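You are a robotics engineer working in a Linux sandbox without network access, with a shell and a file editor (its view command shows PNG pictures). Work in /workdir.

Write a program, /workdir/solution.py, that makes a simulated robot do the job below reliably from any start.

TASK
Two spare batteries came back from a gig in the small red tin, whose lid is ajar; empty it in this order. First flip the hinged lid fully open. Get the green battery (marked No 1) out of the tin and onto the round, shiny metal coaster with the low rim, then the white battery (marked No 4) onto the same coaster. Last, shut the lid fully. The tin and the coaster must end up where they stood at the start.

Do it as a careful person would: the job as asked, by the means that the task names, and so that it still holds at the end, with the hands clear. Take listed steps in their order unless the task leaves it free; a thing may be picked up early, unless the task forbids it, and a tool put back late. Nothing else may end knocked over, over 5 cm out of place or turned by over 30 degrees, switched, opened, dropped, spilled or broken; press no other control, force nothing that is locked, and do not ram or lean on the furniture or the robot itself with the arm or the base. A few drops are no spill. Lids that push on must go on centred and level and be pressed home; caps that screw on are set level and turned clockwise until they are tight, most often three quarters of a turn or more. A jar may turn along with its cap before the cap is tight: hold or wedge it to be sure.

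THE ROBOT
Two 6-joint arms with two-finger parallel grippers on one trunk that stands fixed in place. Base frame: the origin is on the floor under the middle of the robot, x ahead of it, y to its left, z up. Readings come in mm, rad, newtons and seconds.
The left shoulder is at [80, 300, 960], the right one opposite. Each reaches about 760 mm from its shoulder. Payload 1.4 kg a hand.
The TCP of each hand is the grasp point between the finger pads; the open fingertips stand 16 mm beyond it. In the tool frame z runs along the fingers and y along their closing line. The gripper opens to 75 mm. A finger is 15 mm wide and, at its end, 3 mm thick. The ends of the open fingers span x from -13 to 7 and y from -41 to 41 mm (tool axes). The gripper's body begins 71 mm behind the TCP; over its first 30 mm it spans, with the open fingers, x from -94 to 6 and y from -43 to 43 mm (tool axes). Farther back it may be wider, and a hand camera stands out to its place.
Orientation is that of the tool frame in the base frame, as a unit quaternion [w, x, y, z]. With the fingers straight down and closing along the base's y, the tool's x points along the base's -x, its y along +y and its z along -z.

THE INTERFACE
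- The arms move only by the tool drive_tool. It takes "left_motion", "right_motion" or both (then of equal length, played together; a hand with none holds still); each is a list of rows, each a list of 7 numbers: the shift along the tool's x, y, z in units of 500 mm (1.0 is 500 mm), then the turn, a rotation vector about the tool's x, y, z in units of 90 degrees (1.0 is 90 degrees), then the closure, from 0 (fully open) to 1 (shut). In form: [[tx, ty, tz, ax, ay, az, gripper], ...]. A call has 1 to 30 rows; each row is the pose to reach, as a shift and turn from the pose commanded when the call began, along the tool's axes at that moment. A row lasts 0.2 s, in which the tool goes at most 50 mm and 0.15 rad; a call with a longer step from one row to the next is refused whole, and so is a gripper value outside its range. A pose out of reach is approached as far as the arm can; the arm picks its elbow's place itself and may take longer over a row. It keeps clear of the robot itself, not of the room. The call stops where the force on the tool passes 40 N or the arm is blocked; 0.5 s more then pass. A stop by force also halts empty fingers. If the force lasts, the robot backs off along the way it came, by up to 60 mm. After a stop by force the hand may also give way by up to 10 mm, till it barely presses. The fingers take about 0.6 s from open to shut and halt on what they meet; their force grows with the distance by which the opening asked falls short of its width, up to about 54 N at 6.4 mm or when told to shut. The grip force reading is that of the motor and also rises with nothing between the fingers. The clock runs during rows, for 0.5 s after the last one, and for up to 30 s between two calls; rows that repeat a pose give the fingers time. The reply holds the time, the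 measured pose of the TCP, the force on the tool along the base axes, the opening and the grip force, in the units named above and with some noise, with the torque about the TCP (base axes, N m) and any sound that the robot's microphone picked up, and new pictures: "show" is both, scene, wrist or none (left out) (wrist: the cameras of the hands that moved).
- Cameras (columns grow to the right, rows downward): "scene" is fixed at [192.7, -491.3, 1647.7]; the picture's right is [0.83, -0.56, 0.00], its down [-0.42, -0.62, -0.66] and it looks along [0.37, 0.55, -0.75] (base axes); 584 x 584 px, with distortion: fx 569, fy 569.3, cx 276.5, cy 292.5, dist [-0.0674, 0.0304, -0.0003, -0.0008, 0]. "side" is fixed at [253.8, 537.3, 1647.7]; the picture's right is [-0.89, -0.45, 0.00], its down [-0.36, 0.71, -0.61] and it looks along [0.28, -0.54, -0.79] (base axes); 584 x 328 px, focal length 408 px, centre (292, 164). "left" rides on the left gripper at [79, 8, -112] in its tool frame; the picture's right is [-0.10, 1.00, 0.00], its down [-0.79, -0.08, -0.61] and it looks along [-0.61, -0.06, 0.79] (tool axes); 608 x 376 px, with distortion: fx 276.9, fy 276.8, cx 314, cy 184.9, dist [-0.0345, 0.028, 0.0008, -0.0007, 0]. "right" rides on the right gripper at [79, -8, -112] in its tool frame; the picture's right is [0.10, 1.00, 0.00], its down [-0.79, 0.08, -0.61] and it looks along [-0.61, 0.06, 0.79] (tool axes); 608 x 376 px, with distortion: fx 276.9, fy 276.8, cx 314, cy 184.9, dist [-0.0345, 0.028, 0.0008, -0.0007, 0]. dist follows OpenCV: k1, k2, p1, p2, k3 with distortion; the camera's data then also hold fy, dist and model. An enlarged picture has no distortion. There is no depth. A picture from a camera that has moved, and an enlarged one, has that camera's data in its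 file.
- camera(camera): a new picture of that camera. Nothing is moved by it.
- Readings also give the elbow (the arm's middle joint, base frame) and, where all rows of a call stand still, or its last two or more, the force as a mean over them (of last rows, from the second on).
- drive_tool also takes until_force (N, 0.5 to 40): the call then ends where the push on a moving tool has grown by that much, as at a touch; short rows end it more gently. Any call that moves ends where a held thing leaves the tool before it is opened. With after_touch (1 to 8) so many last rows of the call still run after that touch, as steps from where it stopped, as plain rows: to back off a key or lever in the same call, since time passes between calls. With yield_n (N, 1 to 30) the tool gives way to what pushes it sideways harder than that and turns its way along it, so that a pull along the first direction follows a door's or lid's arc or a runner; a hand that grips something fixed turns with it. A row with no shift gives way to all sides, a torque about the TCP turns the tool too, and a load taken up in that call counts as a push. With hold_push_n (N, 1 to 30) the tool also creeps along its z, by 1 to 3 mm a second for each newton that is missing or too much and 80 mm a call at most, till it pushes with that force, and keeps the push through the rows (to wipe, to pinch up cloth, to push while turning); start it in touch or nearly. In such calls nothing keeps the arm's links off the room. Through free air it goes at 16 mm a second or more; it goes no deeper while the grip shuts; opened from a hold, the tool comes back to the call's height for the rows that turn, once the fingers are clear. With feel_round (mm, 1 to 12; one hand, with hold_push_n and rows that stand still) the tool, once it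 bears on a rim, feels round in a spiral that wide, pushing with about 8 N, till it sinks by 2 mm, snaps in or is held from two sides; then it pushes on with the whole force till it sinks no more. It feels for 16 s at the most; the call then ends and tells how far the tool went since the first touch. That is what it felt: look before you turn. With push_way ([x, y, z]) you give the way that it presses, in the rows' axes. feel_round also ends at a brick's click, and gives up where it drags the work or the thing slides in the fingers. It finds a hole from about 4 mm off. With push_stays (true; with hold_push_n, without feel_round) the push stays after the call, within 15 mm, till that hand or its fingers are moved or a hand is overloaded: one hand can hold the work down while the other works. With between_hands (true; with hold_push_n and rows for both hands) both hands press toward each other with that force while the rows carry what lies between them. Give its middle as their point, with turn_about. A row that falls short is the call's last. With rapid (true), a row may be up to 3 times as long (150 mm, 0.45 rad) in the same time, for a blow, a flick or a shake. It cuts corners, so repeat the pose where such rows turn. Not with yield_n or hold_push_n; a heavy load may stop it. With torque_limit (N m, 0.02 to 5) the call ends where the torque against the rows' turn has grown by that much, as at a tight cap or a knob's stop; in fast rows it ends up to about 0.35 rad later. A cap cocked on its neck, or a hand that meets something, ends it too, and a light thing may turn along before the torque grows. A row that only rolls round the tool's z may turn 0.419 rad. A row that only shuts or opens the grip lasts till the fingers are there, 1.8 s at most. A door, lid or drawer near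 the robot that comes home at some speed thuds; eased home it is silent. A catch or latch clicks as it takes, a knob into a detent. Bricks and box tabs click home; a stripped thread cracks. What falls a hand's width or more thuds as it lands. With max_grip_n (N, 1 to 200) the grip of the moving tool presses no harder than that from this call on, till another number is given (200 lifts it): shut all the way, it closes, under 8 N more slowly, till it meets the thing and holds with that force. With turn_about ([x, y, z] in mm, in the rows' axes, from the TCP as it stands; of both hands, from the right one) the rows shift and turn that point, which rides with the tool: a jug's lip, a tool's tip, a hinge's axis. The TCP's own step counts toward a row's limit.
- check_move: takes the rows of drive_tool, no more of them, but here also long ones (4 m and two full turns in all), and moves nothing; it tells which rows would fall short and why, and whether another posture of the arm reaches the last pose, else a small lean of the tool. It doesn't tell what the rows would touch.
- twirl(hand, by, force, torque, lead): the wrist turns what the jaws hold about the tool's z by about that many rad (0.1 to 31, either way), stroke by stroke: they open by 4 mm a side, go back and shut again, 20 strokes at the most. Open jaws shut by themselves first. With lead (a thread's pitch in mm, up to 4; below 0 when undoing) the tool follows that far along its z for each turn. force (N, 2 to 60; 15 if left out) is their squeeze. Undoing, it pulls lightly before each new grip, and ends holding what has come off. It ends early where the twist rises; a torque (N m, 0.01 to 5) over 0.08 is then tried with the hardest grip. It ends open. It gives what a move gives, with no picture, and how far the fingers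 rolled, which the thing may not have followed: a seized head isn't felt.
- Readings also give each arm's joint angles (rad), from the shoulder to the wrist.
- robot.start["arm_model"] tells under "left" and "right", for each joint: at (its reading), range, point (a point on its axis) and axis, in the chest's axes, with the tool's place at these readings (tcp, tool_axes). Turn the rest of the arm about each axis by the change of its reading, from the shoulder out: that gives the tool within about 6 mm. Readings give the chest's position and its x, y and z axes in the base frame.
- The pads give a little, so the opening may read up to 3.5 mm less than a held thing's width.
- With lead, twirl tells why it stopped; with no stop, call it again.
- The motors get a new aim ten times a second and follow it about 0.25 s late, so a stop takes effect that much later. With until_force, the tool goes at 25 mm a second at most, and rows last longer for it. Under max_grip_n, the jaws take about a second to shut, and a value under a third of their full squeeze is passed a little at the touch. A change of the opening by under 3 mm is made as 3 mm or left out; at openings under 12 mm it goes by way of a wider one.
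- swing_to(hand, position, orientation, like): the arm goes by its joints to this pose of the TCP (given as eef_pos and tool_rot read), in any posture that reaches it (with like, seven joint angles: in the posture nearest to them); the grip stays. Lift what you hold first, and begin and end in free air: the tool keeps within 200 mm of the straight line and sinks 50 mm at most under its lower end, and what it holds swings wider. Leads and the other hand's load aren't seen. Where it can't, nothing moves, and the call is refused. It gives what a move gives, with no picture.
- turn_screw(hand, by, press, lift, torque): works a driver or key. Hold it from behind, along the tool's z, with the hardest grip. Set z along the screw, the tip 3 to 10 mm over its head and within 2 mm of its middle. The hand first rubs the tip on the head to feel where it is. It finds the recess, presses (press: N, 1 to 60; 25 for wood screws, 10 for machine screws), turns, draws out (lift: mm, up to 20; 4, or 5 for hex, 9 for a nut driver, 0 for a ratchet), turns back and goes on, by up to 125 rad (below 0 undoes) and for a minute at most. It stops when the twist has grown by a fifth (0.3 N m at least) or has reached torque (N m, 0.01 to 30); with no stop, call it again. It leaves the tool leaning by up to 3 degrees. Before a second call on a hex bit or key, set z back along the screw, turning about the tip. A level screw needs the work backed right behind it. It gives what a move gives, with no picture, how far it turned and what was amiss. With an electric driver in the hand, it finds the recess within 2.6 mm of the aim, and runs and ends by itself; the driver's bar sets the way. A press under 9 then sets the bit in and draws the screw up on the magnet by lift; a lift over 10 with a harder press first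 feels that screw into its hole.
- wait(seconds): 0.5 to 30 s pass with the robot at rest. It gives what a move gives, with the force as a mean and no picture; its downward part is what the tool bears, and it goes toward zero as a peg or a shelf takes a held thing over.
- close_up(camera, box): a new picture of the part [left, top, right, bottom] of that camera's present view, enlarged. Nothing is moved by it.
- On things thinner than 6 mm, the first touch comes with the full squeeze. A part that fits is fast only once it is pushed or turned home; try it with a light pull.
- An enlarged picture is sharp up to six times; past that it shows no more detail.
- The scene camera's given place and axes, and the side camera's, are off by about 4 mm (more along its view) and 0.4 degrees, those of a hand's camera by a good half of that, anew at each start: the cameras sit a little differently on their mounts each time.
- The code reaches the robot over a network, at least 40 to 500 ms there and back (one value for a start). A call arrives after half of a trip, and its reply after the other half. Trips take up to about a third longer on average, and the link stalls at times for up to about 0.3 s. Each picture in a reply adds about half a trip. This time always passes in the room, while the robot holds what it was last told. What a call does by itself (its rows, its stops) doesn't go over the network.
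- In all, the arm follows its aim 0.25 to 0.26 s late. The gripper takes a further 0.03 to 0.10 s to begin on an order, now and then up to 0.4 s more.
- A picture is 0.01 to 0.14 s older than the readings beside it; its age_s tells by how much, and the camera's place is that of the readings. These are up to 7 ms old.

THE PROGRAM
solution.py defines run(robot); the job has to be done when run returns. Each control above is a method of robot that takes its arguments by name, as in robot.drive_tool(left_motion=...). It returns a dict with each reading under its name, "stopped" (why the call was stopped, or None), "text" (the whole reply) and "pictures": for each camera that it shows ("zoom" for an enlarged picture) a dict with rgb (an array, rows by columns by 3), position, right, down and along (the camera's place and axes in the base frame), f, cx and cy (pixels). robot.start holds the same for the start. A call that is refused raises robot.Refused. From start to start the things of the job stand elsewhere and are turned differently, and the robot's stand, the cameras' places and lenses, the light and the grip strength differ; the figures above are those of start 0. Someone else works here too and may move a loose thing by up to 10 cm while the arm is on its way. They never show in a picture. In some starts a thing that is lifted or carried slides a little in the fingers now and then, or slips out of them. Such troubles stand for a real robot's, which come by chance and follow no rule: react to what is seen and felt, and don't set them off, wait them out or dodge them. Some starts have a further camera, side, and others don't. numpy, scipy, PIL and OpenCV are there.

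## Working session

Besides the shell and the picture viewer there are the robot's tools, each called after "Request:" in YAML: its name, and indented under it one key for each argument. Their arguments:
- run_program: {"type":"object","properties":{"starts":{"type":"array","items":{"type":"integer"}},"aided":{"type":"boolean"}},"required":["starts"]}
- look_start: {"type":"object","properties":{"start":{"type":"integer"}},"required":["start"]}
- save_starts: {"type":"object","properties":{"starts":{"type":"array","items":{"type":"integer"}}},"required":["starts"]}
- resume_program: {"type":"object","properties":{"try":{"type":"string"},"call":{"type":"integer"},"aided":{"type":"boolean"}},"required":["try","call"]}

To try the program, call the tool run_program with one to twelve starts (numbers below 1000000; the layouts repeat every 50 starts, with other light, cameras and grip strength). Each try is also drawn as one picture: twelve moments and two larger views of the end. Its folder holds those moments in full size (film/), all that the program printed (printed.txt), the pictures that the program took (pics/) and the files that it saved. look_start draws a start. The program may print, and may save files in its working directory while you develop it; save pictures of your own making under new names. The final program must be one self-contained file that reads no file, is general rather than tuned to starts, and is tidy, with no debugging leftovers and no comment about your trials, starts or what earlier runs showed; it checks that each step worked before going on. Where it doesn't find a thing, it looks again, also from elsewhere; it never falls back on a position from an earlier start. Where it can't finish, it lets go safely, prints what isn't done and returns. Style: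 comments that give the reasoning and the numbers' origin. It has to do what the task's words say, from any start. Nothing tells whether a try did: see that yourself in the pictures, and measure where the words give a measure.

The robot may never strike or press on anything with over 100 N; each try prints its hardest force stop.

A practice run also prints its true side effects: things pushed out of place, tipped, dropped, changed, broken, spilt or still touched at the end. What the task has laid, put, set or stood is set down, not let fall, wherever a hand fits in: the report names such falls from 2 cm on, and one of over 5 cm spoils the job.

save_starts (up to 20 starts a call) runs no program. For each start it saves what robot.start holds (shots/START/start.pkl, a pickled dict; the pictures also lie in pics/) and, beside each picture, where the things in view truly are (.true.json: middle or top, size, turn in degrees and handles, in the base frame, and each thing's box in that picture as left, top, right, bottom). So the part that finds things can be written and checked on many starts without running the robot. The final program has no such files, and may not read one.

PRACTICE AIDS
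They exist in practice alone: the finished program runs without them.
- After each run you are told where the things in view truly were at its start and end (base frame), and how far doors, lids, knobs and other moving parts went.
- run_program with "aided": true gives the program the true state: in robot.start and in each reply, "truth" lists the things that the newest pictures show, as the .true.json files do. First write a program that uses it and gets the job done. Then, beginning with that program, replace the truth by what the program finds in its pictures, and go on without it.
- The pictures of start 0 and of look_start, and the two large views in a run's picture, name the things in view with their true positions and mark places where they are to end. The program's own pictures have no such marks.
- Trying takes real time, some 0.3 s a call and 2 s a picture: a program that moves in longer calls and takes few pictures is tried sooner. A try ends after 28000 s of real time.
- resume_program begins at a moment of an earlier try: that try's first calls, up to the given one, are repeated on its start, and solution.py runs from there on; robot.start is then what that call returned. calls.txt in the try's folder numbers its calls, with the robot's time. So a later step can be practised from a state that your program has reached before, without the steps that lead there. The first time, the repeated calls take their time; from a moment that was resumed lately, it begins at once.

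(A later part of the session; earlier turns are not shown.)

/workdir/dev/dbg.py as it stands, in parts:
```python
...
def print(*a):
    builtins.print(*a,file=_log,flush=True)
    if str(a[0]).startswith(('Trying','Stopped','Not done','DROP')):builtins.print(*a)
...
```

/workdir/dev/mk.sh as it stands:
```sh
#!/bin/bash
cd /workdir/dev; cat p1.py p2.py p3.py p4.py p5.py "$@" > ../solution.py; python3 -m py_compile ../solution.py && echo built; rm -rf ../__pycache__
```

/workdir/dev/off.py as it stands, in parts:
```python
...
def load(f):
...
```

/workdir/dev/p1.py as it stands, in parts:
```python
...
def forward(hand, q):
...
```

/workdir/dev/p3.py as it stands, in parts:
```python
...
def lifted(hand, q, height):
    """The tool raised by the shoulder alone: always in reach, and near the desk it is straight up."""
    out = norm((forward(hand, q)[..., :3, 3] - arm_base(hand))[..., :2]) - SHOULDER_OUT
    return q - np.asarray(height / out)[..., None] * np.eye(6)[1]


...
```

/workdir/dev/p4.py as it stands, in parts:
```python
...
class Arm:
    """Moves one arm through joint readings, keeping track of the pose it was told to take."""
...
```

```bash
cd /workdir/runs; grep -n "" 078_start802/log.txt | sed -n 232,258p | cut -c1-170; echo; grep -n "" 078_start885/log.txt | sed -n '/ROLL free (-35/,/^[0-9]*:PICK green cost 18/p' | cut -c1-150 | head -90
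```

```text
232:    right to [712.4 -32.6 983.1] miss [-1.2 -0.3  4.8] w 12.9 t 530.6 F [1.4, 0.6, -0.7]
233:    right to [712.4 -32.6 983.1] miss [-1.6  0.4  4.7] w 12.9 t 532.3 F [-0.2, -0.8, -1.7]
234:  [87] fit coaster right q 0.95 s 0.9 tin [616.7 102.2] yaw -39.7 lid 115.2 co [756.7  -1.4] desk 935.9 0.0s
235:    right to [712.2 -31.7 983.8] miss [-1.1  0.3  2.1] w 12.9 t 534.9 F [-0.9, -0.5, -0.8]
236:    open 0.0 -> 13.3 t 537.5
237:    right to [712.5 -31.7 950.1] miss [-3.9 -2.1 -3.7] w 13.3 t 542.1 F [4.5, 1.3, 3.0]
238:ROLL down (-25,-24,1|93) (-16,-0,0|107) z 953.8 e 0.42 t 542.1
239:    open 17.8 -> 17.1 t 559.7
240:ROLL free (-22,-25,0|91) (-14,1,0|108) z 953.9 t 559.7
241:    open 27.0 -> 27.3 t 564.0
242:ROLL open 27.0 (-22,-25,0|91) (-14,1,0|108) z 955.5
243:    right to [692.2 -31.6 954. ] miss [-20.6  -2.3  -2. ] w 27.3 t 570.0 F [16.5, 3.7, 4.2]
244:ROLL move (-22,-20,0|90) (-15,1,0|107) z 956.0 e 0.42
245:    open 0.0 -> 13.6 t 572.8
246:ROLL open 0.0 (-19,-28,0|91) (-15,1,0|107) z 952.5
247:    right to [693.3 -29.9 952.8] miss [-16.1  -1.6   0.3] w 13.6 t 576.5 F [15.8, 3.4, 4.5]
248:ROLL move (-19,-27,0|90) (-15,1,0|107) z 952.5 e 0.42
249:    right to [693.3 -29.9 952.8] miss [-14.9  -1.8   0.1] w 13.6 t 580.1 F [16.0, 4.7, 4.5]
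250:ROLL move (-20,-27,0|90) (-15,1,0|107) z 952.7 e 0.43
251:    right to [693.3 -29.9 952.8] miss [-15.   -2.1   0.1] w 13.6 t 583.7 F [16.3, 4.6, 5.7]
252:ROLL move (-20,-27,0|90) (-15,1,0|107) z 952.7 e 0.42
253:    right to [714.  -30.3 952.5] miss [-5.1  1.3  0.3] w 13.6 t 588.6 F [-3.0, -0.9, 0.5]
254:ROLL move (-11,-28,1|89) (-16,1,0|107) z 952.2 e 0.42
255:    right to [707.2 -29.9 952.8] miss [-6.3 -1.   0.6] w 13.6 t 592.6 F [15.8, 4.0, 5.7]
256:ROLL move (-16,-29,1|89) (-16,1,0|107) z 952.2 e 0.42
257:    right to [706.9 -30.  982.6] miss [-1.5 -0.7 26.7] w 13.6 t 596.3 F [12.3, 3.6, 0.8]
258:    right to [ 650.   -30.7 1040.4] miss [-6.2 -1.3 27.8] w 74.5 t 600.3 F [12.8, 4.4, 3.9]

101:ROLL free (-35,2,0|144) z 968.4 t 231.3
102:    open 27.0 -> 27.3 t 235.4
103:ROLL open 27.0 (-35,2,0|144) z 969.3
104:    right to [709.3 -66.9 967.7] miss [ 0.1 -3.3 -1.6] w 27.3 t 240.3 F [8.5, 3.0, 0.0]
105:ROLL move (-35,2,0|144) z 969.3 e 0.91
106:    open 0.0 -> 0.0 t 243.5
107:ROLL open 0.0 (-32,8,0|129) z 967.2
108:    right to [711.6 -67.3 965.2] miss [1.2 1.2 2.1] w 0.0 t 246.2 F [-7.7, -2.8, 0.0]
109:ROLL move (-32,8,0|129) z 963.1 e 0.90
110:    right to [711.6 -67.3 965.2] miss [ 0.4 -0.4  2.1] w 0.0 t 248.6 F [-5.0, -1.6, -0.1]
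111:ROLL move (-32,8,0|129) z 963.1 e 0.88
112:    right to [724.7 -49.3 965.3] miss [-0.7  0.4 -2.6] w 0.0 t 253.6 F [-9.1, -2.9, -1.6]
113:ROLL move (-31,9,0|129) z 967.9 e 0.60
114:    right to [719.9 -55.8 965.3] miss [ 0.5 -0.3  4.5] w 0.0 t 257.7 F [8.9, 3.3, 0.8]
115:ROLL move (-31,11,0|105) z 960.8 e 0.71
116:    right to [719.1 -56.1 995.2] miss [ 0.7 -0.   7. ] w 0.0 t 261.3 F [1.6, 1.3, -1.6]
117:    right to [ 634.   -30.1 1028.7] miss [-0.3  1.6  3.8] w 74.9 t 265.2 F [5.2, 3.5, 0.5]
118:  [43] fit coaster right q 0.51 s 1.1 tin [619.2  98.2] yaw -40.1 lid 114.3 co [762.9  -9.1] desk 933.9 0.1s
119:  [44] fit coaster scene q 1.00 s 0.1 tin [619.2  98.3] yaw -40.1 lid 114.3 co [762.9  -9.9] desk 933.8 0.1s
120:Trying again: the coaster was not seen where it was expected
121:    right to [ 628.4 -106.9 1099.3] miss [-1.6 -0.5 -3.1] w 74.9 t 270.4 F [4.0, 2.6, -0.3]
122:  [45] fit coaster right q 1.00 s 0.5 tin [619.2  98.3] yaw -40.1 lid 114.3 co [762.9  -9.9] desk 933.7 0.1s
123:  [46] green 0.28 mat [723.7 -35.7 940.7] yaw -47 true [719. -38. 940.] 0.4s
124:    right to [ 561.5   60.9 1048.6] miss [-0.7 -1.5 -0.7] w 74.9 t 274.9 F [-6.2, -6.2, -3.3]
125:  [47] fit tin right q 0.86 s 1.8 tin [619.2  98.6] yaw -40.0 lid 114.0 co [762.8 -10. ] desk 933.8 0.1s
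126:  [48] white 0.99 tin [631.6  88.2 942.8] yaw 2 true [633.  89. 942.] 0.4s
127:  [49] green 0.70 mat [717.8 -40.1 940.8] yaw -67 true [719. -38. 940.] 0.4s
128:    right to [ 558.5  -80.7 1092.5] miss [ 0.5 -0.5  1.5] w 74.9 t 281.3 F [3.4, 3.9, 3.3]
129:  [50] fit tin right q 0.78 s 1.6 tin [619.2  98.5] yaw -40.2 lid 114.1 co [762.8  -9.9] desk 933.9 0.1s
130:  [51] fit coaster right q 0.42 s 0.7 tin [619.2  98.4] yaw -40.2 lid 114.1 co [762.8  -9.9] desk 933.9 0.2s
131:  [52] green 0.95 mat [718.4 -40.5 940.9] yaw -66 true [719. -38. 940.] 0.4s
132:NO PLAN
133:    right to [ 540.9   78.7 1031. ] miss [ 1.4 -0.8  2.3] w 74.9 t 289.1 F [-4.3, -5.7, -2.0]
134:  [53] fit tin right q 0.89 s 1.7 tin [619.2  98.5] yaw -40.1 lid 114.3 co [762.8  -9.9] desk 933.9 0.2s
135:    right to [ 557.7  -81.2 1093.4] miss [-2.5  2.1 -1.2] w 74.9 t 293.0 F [3.1, 3.1, 1.2]
136:  [54] fit tin right q 0.80 s 1.0 tin [619.3  98.5] yaw -40.2 lid 114.5 co [762.8  -9.9] desk 933.8 0.1s
137:  [55] fit coaster right q 0.45 s 0.8 tin [619.3  98.4] yaw -40.2 lid 114.5 co [762.7  -9.9] desk 933.8 0.1s
138:  [56] green 0.98 mat [718.3 -40.  940.8] yaw -66 true [719. -38. 940.] 0.4s
139:    open 0.0 -> 0.0 t 301.6
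140:    right to [721.8 -69.8 996. ] miss [ 1.   1.1 -0.1] w 0.0 t 304.9 F [-5.1, -1.8, 0.2]
141:    right to [721.8 -69.8 996. ] miss [0.4 0.3 2.1] w 0.0 t 306.6 F [-7.1, -3.1, -0.5]
142:    right to [722.7 -69.4 962.1] miss [-0.2 -0.7 -5.6] w 0.0 t 309.5 F [-6.6, -3.0, -0.2]
143:    right to [697.8 -14.1 952. ] miss [ -5.3   4.5 -12.1] w 0.0 t 314.2 F [-4.9, -3.3, 0.4]
144:    right to [697.  -14.6 995.8] miss [-0.3 -2.2 -0.3] w 0.0 t 318.0 F [7.1, 2.6, 0.1]
145:    right to [ 561.7   60.8 1046.8] miss [ 1.  -1.1 -1. ] w 74.9 t 321.6 F [5.7, 4.5, 2.2]
146:  [57] fit tin right q 0.85 s 1.4 tin [619.2  98.4] yaw -40.1 lid 114.3 co [762.7  -9.9] desk 933.9 0.1s
147:    right to [ 537.3  -39.  1093.3] miss [-1.3  0.6  2.5] w 74.9 t 325.4 F [0.4, 0.1, -1.4]
148:  [58] fit tin right q 0.88 s 1.3 tin [619.3  98.4] yaw -40.2 lid 114.6 co [762.7  -9.9] desk 933.9 0.1s
149:  [59] fit coaster right q 0.91 s 0.3 tin [619.3  98.5] yaw -40.2 lid 114.6 co [762.7  -9.9] desk 933.9 0.2s
150:  [60] green 0.82 mat [697.8  -7.3 940.9] yaw -65 true [699.  -5. 940.] 0.5s
151:NO PLAN
152:    right to [ 429.5 -300.3 1060. ] miss [ 0.3  0.1 -0.8] w 74.9 t 335.9 F [3.8, 0.6, 3.4]
153:    left to [ 572.5  116.  1049.6] miss [-0.6 -1.1  1. ] w 74.9 t 341.9 F [-2.1, 1.4, -0.5]
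154:  [61] fit tin left q 0.99 s 1.4 tin [619.2  98.4] yaw -40.2 lid 114.2 co [762.7  -9.9] desk 933.9 0.1s
155:    left to [ 589.7   18.3 1041.5] miss [ 1.3 -0.2  3.1] w 74.9 t 345.5 F [0.2, 0.7, 1.8]
156:  [62] fit tin left q 1.00 s 0.4 tin [619.2  98.4] yaw -40.2 lid 114.2 co [762.7  -9.9] desk 933.9 0.1s
157:  [63] fit coaster left q 0.99 s 0.8 tin [619.3  98.3] yaw -40.2 lid 114.3 co [762.7  -9.9] desk 933.9 0.1s
158:  [64] green 0.79 mat [697.5  -7.7 940.9] yaw -67 true [699.  -5. 940.] 0.4s
159:    open 0.0 -> 0.4 t 354.1
160:    left to [703.8 -23.9 988.2] miss [-0.3  0.9  4.7] w 0.4 t 357.2 F [2.6, -3.2, 1.3]
161:    left to [704.2 -24.2 954.4] miss [-1.4  1.  -4.5] w 0.4 t 360.4 F [1.9, -1.8, 2.0]
162:    left to [688.3  12.5 944.5] miss [ -2.7   7.2 -14.9] w 0.4 t 364.5 F [7.0, -4.6, 0.7]
163:    left to [688.   12.7 988.2] miss [-0.5 -0.1  6.9] w 0.4 t 367.4 F [4.5, -3.8, -0.8]
164:    left to [ 571.8  114.7 1050. ] miss [-2.7  0.8  0.8] w 74.9 t 371.8 F [3.0, -0.9, -0.7]
165:  [65] fit tin left q 0.99 s 0.8 tin [619.4  98.5] yaw -40.2 lid 114.6 co [762.8  -9.9] desk 933.9 0.1s
166:    left to [ 604.2   81.7 1060.9] miss [ 1.4 -1.3 -5.3] w 74.9 t 374.9 F [-0.5, 0.4, 0.5]
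167:  [66] fit tin left q 0.98 s 1.8 tin [619.6  98.5] yaw -40.4 lid 114.5 co [762.8  -9.9] desk 934.0 0.1s
168:  [67] fit coaster left q 1.00 s 0.7 tin [619.6  98.3] yaw -40.4 lid 114.5 co [762.8  -9.9] desk 933.9 0.1s
169:  [68] green 0.60 mat [673.9  22.2 940.9] yaw -60 true [675.  24. 940.] 0.4s
170:PLAN left 50/21 -> left 50/21 1.9s
171:    left to [ 666.7   49.3 1044.5] miss [ 1.  -1.6  1.6] w 74.9 t 381.8 F [-4.5, 3.1, 0.0]
172:  [69] fit coaster left q 1.00 s 0.6 tin [619.6  98.3] yaw -40.4 lid 114.6 co [762.8  -9.9] desk 933.9 0.1s
173:    left to [ 571.9  114.1 1050.4] miss [0.7 0.5 2.3] w 74.9 t 385.4 F [5.6, -2.8, 2.4]
174:  [70] fit tin left q 0.98 s 1.4 tin [619.7  98.5] yaw -40.3 lid 114.7 co [762.9 -10. ] desk 933.9 0.1s
175:    left to [ 596.7   76.  1060.9] miss [2.3 0.5 5.1] w 74.9 t 388.5 F [-0.7, 0.1, -0.3]
176:  [71] fit tin left q 0.99 s 1.7 tin [619.8  98.5] yaw -40.4 lid 114.7 co [762.9 -10. ] desk 933.9 0.1s
177:  [72] fit coaster left q 1.00 s 0.5 tin [619.8  98.5] yaw -40.4 lid 114.7 co [762.9 -10. ] desk 933.9 0.1s
178:  [73] green 0.74 mat [673.9  22.2 940.9] yaw -60 true [675.  24. 940.] 0.4s
179:PICK green cost 18.9 w 32.0 at [657.4  45.1 949.1]
```

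```bash
cd /workdir/runs/078_start802; awk '$2>530 && $2<600' calls.txt | paste - - - - | cut -c1-130; ls pics | sed -n '1,400p' | tail -42 | tr '\n' ' '; python3 - <<'E'
import json,glob
for f in sorted(glob.glob('pics/*.json'))[-24:-22]:print(f,json.load(open(f)))
E
python3 - <<'E'
import pickle
d=pickle.load(open('/workdir/shots/0/start.pkl','rb'));print([ (j['at'],j['range']) for j in d['arm_model']['right']['joints']] if 'joints' in d['arm_model']['right'] else d['arm_model']['right'])
E
```

```text
235 530.6 s drive_tool	236 532.3 s drive_tool	237 532.7 s close_up	238 534.9 s drive_tool
239 537.5 s drive_tool	240 542.1 s drive_tool	241 542.5 s camera	242 545.2 s drive_tool
243 546.6 s wait	244 548.0 s wait	245 549.4 s wait	246 550.9 s wait
247 552.3 s wait	248 553.7 s wait	249 555.1 s wait	250 556.5 s wait
251 557.9 s wait	252 559.7 s drive_tool	253 561.7 s wait	254 562.1 s camera
255 564.0 s drive_tool	256 564.4 s camera	257 570.0 s drive_tool	258 570.4 s camera
259 572.8 s drive_tool	260 573.2 s camera	261 576.5 s drive_tool	262 576.9 s camera
263 580.1 s drive_tool	264 580.5 s camera	265 583.7 s drive_tool	266 584.1 s camera
267 588.6 s drive_tool	268 589.0 s camera	269 592.6 s drive_tool	270 593.0 s camera
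271 596.3 s drive_tool			
259_zoom.json 259_zoom.png 270_zoom.json 270_zoom.png 274_zoom.json 274_zoom.png 279_scene.json 279_scene.png 292_scene.json 292_scene.png 294_scene.json 294_scene.png 296_scene.json 296_scene.png 298_scene.json 298_scene.png 300_scene.json 300_scene.png 302_scene.json 302_scene.png 304_scene.json 304_scene.png 306_scene.json 306_scene.png 308_scene.json 308_scene.png 311_zoom.json 311_zoom.png 313_zoom.json 313_zoom.png 317_zoom.json 317_zoom.png 322_zoom.json 322_zoom.png 326_zoom.json 326_zoom.png 340_zoom.json 340_zoom.png 343_zoom.json 343_zoom.png 345_zoom.json 345_zoom.png pics/255_zoom.json {'position': [490.7, -7.6, 1115.2], 'right': [-0.5165, -0.4416, -0.7336], 'down': [-0.7873, 0.5817, 0.2042], 'along': [0.3366, 0.6831, -0.6481], 'f': 533.6, 'cx': 311.1, 'cy': 362.4, 'age_s': 0.032}
pics/257_zoom.json {'position': [455.4, -110.2, 1161.0], 'right': [-0.6721, -0.4039, -0.6206], 'down': [-0.6798, 0.6687, 0.301], 'along': [0.2935, 0.6242, -0.7241], 'f': 802.1, 'cx': 488.3, 'cy': 281.0, 'age_s': 0.051}
{'at': [0.00175, 0.46548, 0.0, 1.62944, 1.04545, 1.56259, -0.00559], 'range': [[-2.58309, 3.01942], [-1.53589, 2.05949], [0.0, 0.0], [0.03491, 3.05433], [-1.53589, 1.53589], [0.03491, 3.10669], [-2.05949, 2.05949]], 'point': [[60.0, -300.0, -40.9], [80.0, -299.9, 0.0], [80.0, -299.9, 0.0], [198.5, -299.7, 235.9], [440.6, -299.3, 165.2], [480.2, -299.2, 91.3], [440.8, -299.0, 55.9]], 'axis': [[0.0, 0.0, 1.0], [-0.0018, 1.0, 0.0], [0.0, 0.0, 0.0], [-0.0018, 1.0, 0.0], [-0.0018, 1.0, 0.0], [-1.0, -0.0018, -0.0012], [0.0012, 0.0081, -1.0]], 'slides': [False, False, False, False, False, False, False], 'tcp': [396.9, -298.3, -75.1], 'tool_axes': [[-1.0, -0.0074, -0.0012], [-0.0075, 0.9999, 0.0081], [0.0012, 0.0081, -1.0]]}
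```

```bash
cd /workdir/dev && cat > peek3.py <<'E'

def run(robot):
    np.set_printoptions(suppress=True,linewidth=250,precision=3)
    arm=Arm(robot,'right')
    def show(r,tag):
        t=robot.camera(camera='scene').get('truth') or [];t=t['things'] if isinstance(t,dict) else t
        print(tag,r['t'],r['right_eef_pos'],r['right_joint angles'],r['right_width'],r['right_force'],[(k['centre'],k.get('yaw')) for k in t if ('battery' in k['name'] or 'coaster' in k['name'])])
    show(robot.start,'start')
    q=arm.q.copy();print(q)
    for k in range(2):show(robot.wait(seconds=0.5),'wait')
    q=lifted('right',q,25.);T=forward('right',q+np.array([0,-0.1,0.2,-0.1,0,0]))
    like=[q[0],q[1]-0.1,0,q[2]+0.2,q[3]-0.1,q[4]+np.pi/2,q[5]]
    quaternion = np.roll(Rotation.from_matrix(T[:3, :3]).as_quat(), 1)
    try:
        r=robot.swing_to(hand='right',position=T[:3,3].tolist(),orientation=quaternion.tolist(),like=like);show(r,'swing');print(r['text'][:300])
    except robot.Refused as e:print('refused',e)
E
./mk.sh peek3.py
```

```text
built
```

Request:
resume_program:
  try: "078_start802"
  call: 257
  aided: true

```text
start 802: the program ran to its end; ended at 577 s after 7 calls; force stops 0; side effects: desk mat is still touched; picture: runs/079_start802/film.png
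truly, at the start (base frame, mm): pick tin lid middle [621.0, 101.0, 971.0], turned to 29.6 degrees (shut 0.0, open 115.0); rechargeable battery middle [608.0, 110.0, 942.0], turned -90.0 degrees; metal coaster middle [760.0, -3.0, 937.0], turned 48.0 degrees; rechargeable battery middle [633.0, 89.0, 942.0], turned -90.0 degrees; clear key middle [620.0, 369.0, 946.0], slid to -0.0 (shut 0.0, open 2.0); keypad full stop key middle [620.0, 388.0, 946.0], slid to -0.0 (shut 0.0, open 2.0); keypad zero key middle [620.0, 416.0, 946.0], slid to -0.0 (shut 0.0, open 2.0); keypad enter key middle [640.0, 369.0, 947.0], slid to -0.0 (shut 0.0, open 2.0); keypad three key middle [640.0, 388.0, 947.0], slid to -0.0 (shut 0.0, open 2.0); keypad two key middle [640.0, 406.0, 947.0], slid to -0.0 (shut 0.0, open 2.0); right arrow key middle [620.0, 449.0, 946.0], slid to -0.0 (shut 0.0, open 2.0); keypad equals key middle [661.0, 369.0, 948.0], slid to -0.0 (shut 0.0, open 2.0); keypad one key middle [640.0, 425.0, 947.0], slid to -0.0 (shut 0.0, open 2.0); keypad six key middle [661.0, 388.0, 948.0], slid to -0.0 (shut 0.0, open 2.0); down arrow key middle [620.0, 468.0, 946.0], slid to -0.0 (shut 0.0, open 2.0); keypad five key middle [661.0, 406.0, 948.0], slid to -0.0 (shut 0.0, open 2.0)
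truly, at the end (base frame, mm): pick tin lid middle [650.0, 136.0, 986.0], turned to 115.0 degrees (shut 0.0, open 115.0); rechargeable battery middle [746.0, -1.0, 948.0], turned 107.0 degrees; metal coaster middle [761.0, -2.0, 937.0], turned 49.0 degrees; rechargeable battery middle [739.0, -22.0, 948.0], turned -90.0 degrees; desk mat middle [682.0, 113.0, 932.0], turned -90.0 degrees; pick tin middle [620.0, 100.0, 943.0], turned -40.0 degrees; desk middle [873.0, 84.0, 889.0], slid to 0.1 (shut 0.0, open 170.0); speaker key middle [904.0, -138.0, 973.0], slid to -0.0 (shut 0.0, open 2.0); clear key middle [620.0, 369.0, 946.0], slid to -0.0 (shut 0.0, open 2.0); keypad full stop key middle [620.0, 388.0, 946.0], slid to -0.0 (shut 0.0, open 2.0); small speaker middle [928.0, -140.0, 965.0], turned -94.0 degrees; keypad enter key middle [640.0, 369.0, 947.0], slid to -0.0 (shut 0.0, open 2.0); keypad zero key middle [620.0, 416.0, 946.0], slid to -0.0 (shut 0.0, open 2.0); keypad three key middle [640.0, 388.0, 947.0], slid to -0.0 (shut 0.0, open 2.0); earbud case middle [886.0, -194.0, 1058.0], turned -90.0 degrees; keypad two key middle [640.0, 406.0, 947.0], slid to -0.0 (shut 0.0, open 2.0)
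truly, parts that move: pick tin lid turns from 0 (shut) to 115 (open) degrees: 29.6 at the start, 29.6 to 115 on the way, 115 at the end; clear key slides from 0 (shut) to 2 (open) mm: -0 at the start, -0 to -0 on the way, -0 at the end; keypad full stop key slides from 0 (shut) to 2 (open) mm: -0 at the start, -0 to -0 on the way, -0 at the end; keypad zero key slides from 0 (shut) to 2 (open) mm: -0 at the start, -0 to -0 on the way, -0 at the end; keypad enter key slides from 0 (shut) to 2 (open) mm: -0 at the start, -0 to -0 on the way, -0 at the end; keypad three key slides from 0 (shut) to 2 (open) mm: -0 at the start, -0 to -0 on the way, -0 at the end; keypad two key slides from 0 (shut) to 2 (open) mm: -0 at the start, -0 to -0 on the way, -0 at the end; right arrow key slides from 0 (shut) to 2 (open) mm: -0 at the start, -0 to -0 on the way, -0 at the end
start 570.0 [712.6, -29.4, 955.9] [0.274, 1.412, 0.0, 0.063, 0.576, 1.25, 0.834] 27.3 [17.1, 4.4, 4.4] [([746.0, -1.0, 948.0], 107.0), ([761.0, -2.0, 937.0], 49.0)]
[0.275 1.238 0.42  0.394 0.319 0.835]
wait 572.0 [712.5, -29.5, 955.9] [0.274, 1.412, 0.0, 0.063, 0.578, 1.25, 0.834] 27.3 [17.1, 3.7, 4.2] [([746.0, -1.0, 948.0], 107.0), ([761.0, -2.0, 937.0], 49.0)]
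wait 574.1 [712.4, -29.5, 955.9] [0.274, 1.412, 0.0, 0.063, 0.578, 1.25, 0.834] 27.3 [15.8, 4.3, 4.6] [([746.0, -1.0, 948.0], 107.0), ([761.0, -2.0, 937.0], 49.0)]
swing 576.0 [710.4, -31.1, 957.5] [0.274, 1.405, 0.0, 0.063, 0.599, 1.251, 0.831] 27.3 [12.2, 4.1, 1.3] [([746.0, -1.0, 948.0], 107.0), ([761.0, -2.0, 937.0], 49.0)]
t: 576.0
left_eef_pos: [429.1, 298.6, 1060.6]
left_tool_rot: [0.216, 0.004, 0.976, 0.003]
left_force: [0.3, -0.6, 0.9]
left_torque: [0.01, -0.04, -0.06]
left_width: 74.9
left_finger_force: 0.1
left_joint angles: [0.007, 0.182, 0.0, 1.318, 1.208, 1.576, -0.002]
left_elbow: [127.9, 299.9, 1220.1]
righ
```

```bash
cd /workdir/dev && ls && wc -l p*.py && cat p1.py
```

```text
base.py
cal1.pkl
cal1.py
cal2.py
cal3.py
dbg.py
e1.py
e10.py
e11.py
e12.py
e13.py
e2.py
e3.py
e4.py
e5.py
e6.py
e7.py
e8.py
e9.py
e_push.py
exp1.py
exp2.py
exp3.py
exp4.py
exp5.py
exp6.py
film.py
fing.pkl
fing.py
grid.py
inj.py
inj2.py
inj3.py
inj4.py
inj5.py
inj6.py
lib1.py
mid.py
mk.sh
mkres.py
off.py
old
p1.py
p2.py
p3.py
p4.py
p5.py
peek.py
peek2.py
peek3.py
r1.py
r2.py
reach.py
res.sh
show.sh
st1.py
t_any.py
t_b.py
t_b2.py
t_b3.py
t_b4.py
t_b5.py
t_b6.py
t_c.py
t_carry.py
t_drag.py
t_edge.py
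t_find.py
t_fr.py
t_kin.py
t_pair.py
t_pert.py
t_plan.py
t_push.py
t_r.py
t_r2.py
t_relay.py
t_roll.py
t_sh.py
t_t.py
t_tv.py
t_two.py
t_v.py
t_w.py
tile.py
trk.py
  403 p1.py
  412 p2.py
  455 p3.py
  121 p4.py
  507 p5.py
    8 peek.py
   11 peek2.py
   16 peek3.py
 1933 total
"""Empty the pick tin: open its lid, lay both batteries on the coaster, shut the lid.

The arms' readings are off by up to 2 cm and 6 degrees, far more than the 6 mm between
the two batteries. So the program keeps one Kalman estimate of the things' places and of
the arms' errors, and corrects it with every picture by fitting the outlines of the tin
and the coaster, whose sizes are known. Every pose is picked from a grid of candidates by
reach and by clearance. Each step looks first, acts, and repeats till it sees that it is
done; a tin or coaster that has left its place is slid back to it.

Lengths are in mm and angles in rad unless stated otherwise.
"""
import contextlib
import copy
import itertools

import cv2
import numpy as np
from scipy.spatial.distance import cdist
from scipy.spatial.transform import Rotation

deg = np.radians
inv = np.linalg.inv
UP = np.array([0.0, 0.0, 1.0])


class Mishap(Exception):
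    """Something did not go as planned; the step looks again and starts over."""


class Failed(Exception):
    """A step of the job could not be done."""


# ------------------------------------------------------------------------------ geometry
# All of these take single values or stacks of them.

def norm(v):
    return np.linalg.norm(v, axis=-1)


def unit(v):
    return np.asarray(v) / (norm(v)[..., None] + 1e-12)


def turn(axis, angle):
    """Rotation about axis 0 (x), 1 (y) or 2 (z)."""
    i, j = (axis + 1) % 3, (axis + 2) % 3
    R = np.zeros(np.shape(angle) + (3, 3))
    R[..., axis, axis] = 1
    R[..., i, i] = R[..., j, j] = np.cos(angle)
    R[..., j, i], R[..., i, j] = np.sin(angle), -np.sin(angle)
    return R


def from_rotvec(v):
    return Rotation.from_rotvec(v).as_matrix()


def to_rotvec(R):
    return Rotation.from_matrix(R).as_rotvec()


def pose(R, p):
    T = np.zeros(np.broadcast_shapes(R.shape[:-2], np.shape(p)[:-1]) + (4, 4))
    T[..., :3, :3], T[..., :3, 3], T[..., 3, 3] = R, p, 1
    return T


def carry(T, points):
    """The points (n x 3) moved by the pose T."""
    return points @ np.swapaxes(T[..., :3, :3], -1, -2) + T[..., None, :3, 3]


def shifted(T, by):
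    return pose(T[..., :3, :3], T[..., :3, 3] + by)


def nudge(six, about):
    """A small shift and turn about a point, as a pose."""
    R = from_rotvec(six[3:])
    return pose(R, six[:3] + about - R @ about)


def grid(*axes):
    """All combinations of the values, one array for each argument."""
    return [a.ravel() for a in np.meshgrid(*axes, indexing="ij")]


def corners(low, high):
    return np.array(list(itertools.product(*zip(low, high))), float)


def attitude(heading, lean, roll=0.0):
    """Fingers down, leaned out toward a heading, then rolled about their own axis."""
    return turn(2, heading) @ turn(1, np.pi - lean) @ turn(2, roll)


# ---------------------------------------------------------------------------- the robot
# Link sizes and joint ranges as robot.start["arm_model"] gives them. The six joints are
# counted as: heading, shoulder, elbow, wrist pitch, wrist sideways, roll.

SIDE = {"left": 1.0, "right": -1.0}
UPPER_ARM, FOREARM, WRIST_LINK, SHOULDER_OUT = 264.0, 252.2, 74.1, 20.0
ELBOW_STRAIGHT = 0.24
WRIST_TO_TCP = np.array([44.0, 0.0, 166.2])
# 0.05 rad inside the ranges, and the elbow 0.2 rad (3 mm) short of straight, where it would flip.
JOINT_LOW = np.array([-1.5, -1.0, ELBOW_STRAIGHT + 0.2, -1.48, -1.48, -2.0])
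JOINT_HIGH = np.array([1.5, 1.6, 3.0, 1.48, 1.48, 2.0])
LONGEST_SPAN = np.sqrt(UPPER_ARM**2 + FOREARM**2 + 2 * UPPER_ARM * FOREARM * np.cos(0.18))
FULL_WIDTH = 75.0


def arm_base(hand):
    return np.array([60.0, 300.0 * SIDE[hand], 960.0])


def forward(hand, q):
    heading, shoulder, elbow, pitch, sideways, roll = np.moveaxis(q, -1, 0)
    fore, wrist = shoulder + elbow - ELBOW_STRAIGHT, shoulder + elbow + pitch
    links = ((UPPER_ARM, shoulder), (FOREARM, fore), (WRIST_LINK, wrist))
    out = SHOULDER_OUT + sum(length * np.sin(a) for length, a in links)
    up = sum(length * np.cos(a) for length, a in links)
    centre = np.stack([out * np.cos(heading), out * np.sin(heading), up], -1)
    R = turn(2, heading) @ turn(1, wrist) @ turn(0, -sideways) @ turn(2, roll)
    return pose(R, arm_base(hand) + centre + R @ WRIST_TO_TCP)


def joints(hand, T):
    """Joint angles for a tool pose. Beyond reach they fall short of it, with the elbow just past its limit."""
    R = T[..., :3, :3]
    x, y, z = np.moveaxis(T[..., :3, 3] - R @ WRIST_TO_TCP - arm_base(hand), -1, 0)
    heading = np.arctan2(y, x)
    S = turn(2, -heading) @ R
    wrist = np.arctan2(S[..., 0, 2], S[..., 2, 2]) % (2 * np.pi)
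    sideways = np.arcsin(np.clip(S[..., 1, 2], -1, 1))
    roll = np.arctan2(S[..., 1, 0], S[..., 1, 1])
    out = np.hypot(x, y) - SHOULDER_OUT - WRIST_LINK * np.sin(wrist)
    up = z - WRIST_LINK * np.cos(wrist)
    span, slope = np.minimum(np.hypot(out, up), LONGEST_SPAN), np.arctan2(out, up)

    def angle_at(near, far):
        return np.arccos(np.clip((near**2 + span**2 - far**2) / (2 * near * span), -1, 1))

    shoulder = slope - angle_at(UPPER_ARM, FOREARM)
    elbow = slope + angle_at(FOREARM, UPPER_ARM) - shoulder + ELBOW_STRAIGHT
    return np.stack([heading, shoulder, elbow, wrist - shoulder - elbow, sideways, roll], -1)


def camera_mount(hand):
    """A hand camera's nominal pose in the tool frame (columns: right, down, along)."""
    along = unit([-0.61, -0.0595 * SIDE[hand], 0.79])
    right = unit(np.cross(along, UP))
    return pose(np.stack([right, np.cross(along, right), along], 1), [79.4, 7.8 * SIDE[hand], -112.6])


# A finger's shape in the tool frame, measured in side and front pictures of the gripper:
# its edge toward the camera is straight, the other edge flares, and it thickens from 3 mm.
FINGER_Z = np.array([-64.0, -58, -50, -37, -27, -12, 3, 16])
FINGER_FLARE = np.array([-94.0, -94, -75, -52, -44, -32, -19, -7])
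FINGER_THICK = np.array([21.0, 21, 21, 17, 13, 7.5, 5, 3])
FINGER_EDGE = 6.5
FINGERTIP = np.array([0.0, 0.0, 16.0])
NOSE = np.array([[FINGER_FLARE[-1], 0.0, 16.0]])     # the corner that leads when the shut fingers lean out
BODY = np.array([[-94.0, -43, -92], [8, 43, -62]])
# The wrist motors and the camera's cube as (centre, radius) balls.
BALLS = [(np.array([-44.0, 0, z]), 32.0) for z in (-115, -155, -195, -235)]
CAMERA_BALL = 17.0
# The body and camera sit 60 to 150 mm behind the tips, where a degree or two of error
# shows, so they count as this much bigger than they are.
BULK_MARGIN = 4.0


def finger_slices(width):
    """Corners of the fingers' cross-sections: finger x slice x 4 x 3."""
    return np.array([[[(x, side * (width / 2 + y), z) for x in (flare, FINGER_EDGE) for y in (0, thick)]
                      for z, flare, thick in zip(FINGER_Z, FINGER_FLARE, FINGER_THICK)]
                     for side in (-1, 1)])


def hand_balls(hand):
    mount = camera_mount(hand)
    cube = mount[:3, 3] - 11 * mount[:3, 2]
    stalk = [(np.array([x, 0, -125.0]), 8.0) for x in (0, 20, 40, 60)]
    return BALLS + stalk + [(cube, CAMERA_BALL)]


def with_radius(points, radius):
    """Points as balls (x, y, z, radius)."""
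    return np.column_stack([points, np.full(len(points), radius)])


def finger_outline(width):
    return with_radius(finger_slices(width).reshape(-1, 3), 0.0)


def bulk_outline(hand):
    """Balls that bound the hand behind its fingers, to test it against the desk."""
    balls = [(*centre, radius + BULK_MARGIN) for centre, radius in hand_balls(hand)]
    return np.vstack([with_radius(corners(*BODY), BULK_MARGIN), balls])


def hand_distance(hand, width, points):
    """Distance of points (tool frame) from the hand; below zero inside it."""
    def solid(*faces):
        outside = np.sqrt(sum(np.maximum(f, 0)**2 for f in faces))
        return outside + np.minimum(np.maximum.reduce(faces), 0)

    x, y, z = np.moveaxis(points, -1, 0)
    gap = np.abs(y) - width / 2
    # 0.76 and 0.95 are the cosines of the flare's and the back's slopes.
    finger = solid(np.maximum(x - FINGER_EDGE, 0.76 * (np.interp(z, FINGER_Z, FINGER_FLARE) - x)),
                   np.maximum(-gap, 0.95 * (gap - np.interp(z, FINGER_Z, FINGER_THICK))),
                   np.maximum(z - FINGER_Z[-1], FINGER_Z[0] - z))
    bulk = solid(*(np.maximum(low - v, v - high) for v, low, high in zip((x, y, z), *BODY)))
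    for (cx, cy, cz), radius in hand_balls(hand):
        bulk = np.minimum(bulk, np.sqrt((x - cx)**2 + (y - cy)**2 + (z - cz)**2) - radius)
    return np.minimum(finger, bulk - BULK_MARGIN)


# --------------------------------------------------------------------------- the things
# Sizes as fitted to close-ups from many sides. The tin's frame: origin under its middle,
# x along the hinge, y toward the hinge. The lid's frame: the same when shut, but with its
# origin on the hinge.

TIN_BOX = np.array([[-45.0, -30, 0], [45, 30, 19.4]])
TIN_FLOOR = 2.0
HINGE = np.array([0.0, 32, 21])
LID_BOXES = np.array([[[-47.4, -64.3, -0.6], [47.4, 0.5, 0.7]],      # plate
                      [[-47.4, -64.3, -7.1], [47.4, -63.3, 0.7]],    # front skirt
                      [[-11.6, -68.8, -1.0], [11.6, -63.3, 0.5]]])   # thumb tab
LID_AJAR, LID_OPEN = deg(30), deg(114)    # the hinge's stop is at 115 degrees
# What lies on the coaster rests level with its rim, which therefore stops nothing from rolling off.
COASTER_RADIUS, COASTER_TOP = 43.0, 8.0
CELL_RADIUS, CELL_HALF = 7.0, 25.0        # an AA battery
DESK_HEIGHT = 933.0                       # only the first guess: the estimate refines it


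def lid_frame(angle):
    return pose(turn(0, -np.asarray(angle)), HINGE)


def circle(radius, z, count):
    a = np.arange(count) * 2 * np.pi / count
    return np.stack([radius * np.cos(a), radius * np.sin(a), np.full(count, z)], 1)


def box_edges(box, step):
    """Points along a box's twelve edges, and each one's edge direction."""
    points, directions = [], []
    for axis, size in enumerate(box[1] - box[0]):
        count = int(size / step)
        for others, k in itertools.product(itertools.product((0, 1), repeat=2), range(count)):
            points.append(box[0] + np.insert(np.array(others, float), axis, (k + 0.5) / count) * (box[1] - box[0]))
            directions.append(np.eye(3)[axis])
    return np.array(points), np.array(directions)


class Battery:
    """A battery's middle and axis, in the base frame or (when held) in the tool frame."""

    def __init__(self, centre, axis):
        self.centre, self.axis = centre, axis

    def moved(self, T):
        return Battery(T[:3, :3] @ self.centre + T[:3, 3], T[:3, :3] @ self.axis)

    def frame(self):
        """For a battery that lies flat: x along it, z up."""
        return pose(turn(2, np.arctan2(self.axis[1], self.axis[0])), self.centre)

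    def balls(self):
        # Balls out to 4 mm from the ends cover the square shoulders well enough.
        along = np.linspace(4 - CELL_HALF, CELL_HALF - 4, 11)[:, None]
        return with_radius(self.centre + along * self.axis, CELL_RADIUS)

    def hull(self):
        side = unit(np.cross(self.axis, [0.1, 0.1, 1]))
        axes = np.array([side, np.cross(self.axis, side), self.axis])
        return self.centre + np.vstack([circle(CELL_RADIUS, end, 8) for end in (-CELL_HALF, CELL_HALF)]) @ axes

    def distance(self, points):
        along = np.clip((points - self.centre) @ self.axis, 4 - CELL_HALF, CELL_HALF - 4)
        return norm(points - self.centre - along[..., None] * self.axis) - CELL_RADIUS


# ------------------------------------------------------------------------- the estimate
# One state vector: for each arm six joint offsets and a shift and turn of its base; for
# each fixed camera a shift and turn; the tin's x, y, yaw and lid angle; the coaster's x, y;
# the desk's height; and the tin's x, y, yaw and the coaster's x, y as they were at the start.

ERRORS = {"left": np.arange(0, 12), "right": np.arange(12, 24),
          "scene": np.arange(24, 30), "side": np.arange(30, 36)}
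TIN, YAW, LID, COASTER, DESK = np.arange(36, 38), 38, 39, np.arange(40, 42), 42
FIRST_TIN, FIRST_YAW, FIRST_COASTER = np.arange(43, 45), 45, np.arange(46, 48)
# Spreads as found by comparing readings with pictures; the wrist joints err most.
ARM_SPREAD = np.r_[deg([0.5, 0.5, 0.7, 2.5, 1.5, 2.0]), [4.0] * 3, deg([0.4] * 3)]
CAMERA_SPREAD = np.r_[[4.0] * 3, deg([0.4] * 3)]
# Backlash and flexing, which change from one posture to the next.
ARM_DRIFT = np.r_[deg([0.15, 0.1, 0.1, 0.2, 0.2, 0.2]), [0.5] * 3, [0.0] * 3]


def tin_frame(x):
    return pose(turn(2, x[YAW]), np.r_[x[TIN], x[DESK]])


def coaster_centre(x):
    return np.r_[x[COASTER], x[DESK]]


def frame_of(x, place):
    """The frame that whatever lies in the tin, on the coaster or on the mat moves along with."""
    if place == "tin":
        return tin_frame(x)
    return pose(np.eye(3), coaster_centre(x) if place == "coaster" else x[DESK] * UP)


def way_back(x, thing):
    """From where the tin or the coaster stands to where it stood at the start."""
    return np.r_[x[FIRST_TIN] - x[TIN] if thing == "tin" else x[FIRST_COASTER] - x[COASTER], 0.0]


def turn_back(x, thing):
    """The turn that the tin needs. As turning also shifts it, 20 of the 30 degrees allowed are let pass."""
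    angle = (x[FIRST_YAW] - x[YAW] + np.pi / 2) % np.pi - np.pi / 2     # shut, it looks alike both ways round
    return angle if thing == "tin" and abs(angle) > deg(20) else 0.0


def in_tin(x, points):
    return (np.abs((points[..., :2] - x[TIN]) @ turn(2, x[YAW])[:2, :2]) < TIN_BOX[1, :2]).all(-1)


def on_coaster(x, points, margin=0.0):
    return norm(points[..., :2] - x[COASTER]) < COASTER_RADIUS + margin


def place_of(x, point):
    return "tin" if in_tin(x, point) else "coaster" if on_coaster(x, point) else "mat"


def floor_under(x, points, margin=0.0):
    return x[DESK] + TIN_FLOOR * in_tin(x, points) + COASTER_TOP * on_coaster(x, points, margin)


def true_pose(x, hand, q):
    """Where the tool really is when the joints read q."""
    error = x[ERRORS[hand]]
    return nudge(error[6:], arm_base(hand)) @ forward(hand, q + error[:6])


def linearised(function, x, active):
    """A function's value at the state x, and its slopes along the active parts of the state."""
    value = function(x)
    J = np.zeros((len(value), len(x)))
    for i in active:
        J[:, i] = (function(x + 1e-5 * (np.arange(len(x)) == i)) - value) / 1e-5
    return value, J


class Estimate:
    """The state x with its covariance P. Methods return a new estimate."""

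    def __init__(self, x, P):
        self.x, self.P = x, P

    @staticmethod
    def initial():
        spread = np.r_[ARM_SPREAD, ARM_SPREAD, CAMERA_SPREAD, CAMERA_SPREAD, 100, 100, 1, 1, 100, 100, 8, [1] * 5]
        return Estimate(np.zeros(len(spread)), np.diag(spread**2)).with_values([LID, DESK], [LID_AJAR, DESK_HEIGHT])

    def loosened(self, index, spread):
        P = self.P.copy()
        P[index, index] += np.square(spread)
        return Estimate(self.x, P)

    def with_values(self, index, values):
        x = self.x.copy()
        x[index] = values
        return Estimate(x, self.P)

    def with_first_places(self):
        """Note where the things stand now. Being part of the state, the note gains from later corrections."""
        A, notes = np.eye(len(self.x)), [*FIRST_TIN, FIRST_YAW, *FIRST_COASTER]
        A[notes] = A[[*TIN, YAW, *COASTER]]
        return Estimate(A @ self.x, A @ self.P @ A.T).loosened(notes, 0.01)

    def surprise(self, later):
        """By how many standard deviations, all told, a later estimate differs from this one."""
        change = later.x - self.x
        return np.sqrt(change @ np.linalg.solve(self.P, change))

    def updated(self, misfit, around, active, noise, weight=1.0, cutoff=np.inf):
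        """Kalman update that drives misfit(x) to zero, linearised at the state `around`.

        Misfits beyond the cutoff lose weight (Cauchy), so stray edges do little harm.
        """
        r, J = linearised(misfit, around, active)
        x, prior = around, inv(self.P)
        for k in range(6):
            w = weight / noise**2 / (1 + ((r + J @ (x - around)) * (2 + k) / cutoff)**2)
            P = inv(prior + J.T @ (J * w[:, None]))
            x = self.x - P @ J.T @ (w * (r + J @ (self.x - around)))
        return Estimate(x, (P + P.T) / 2)
```

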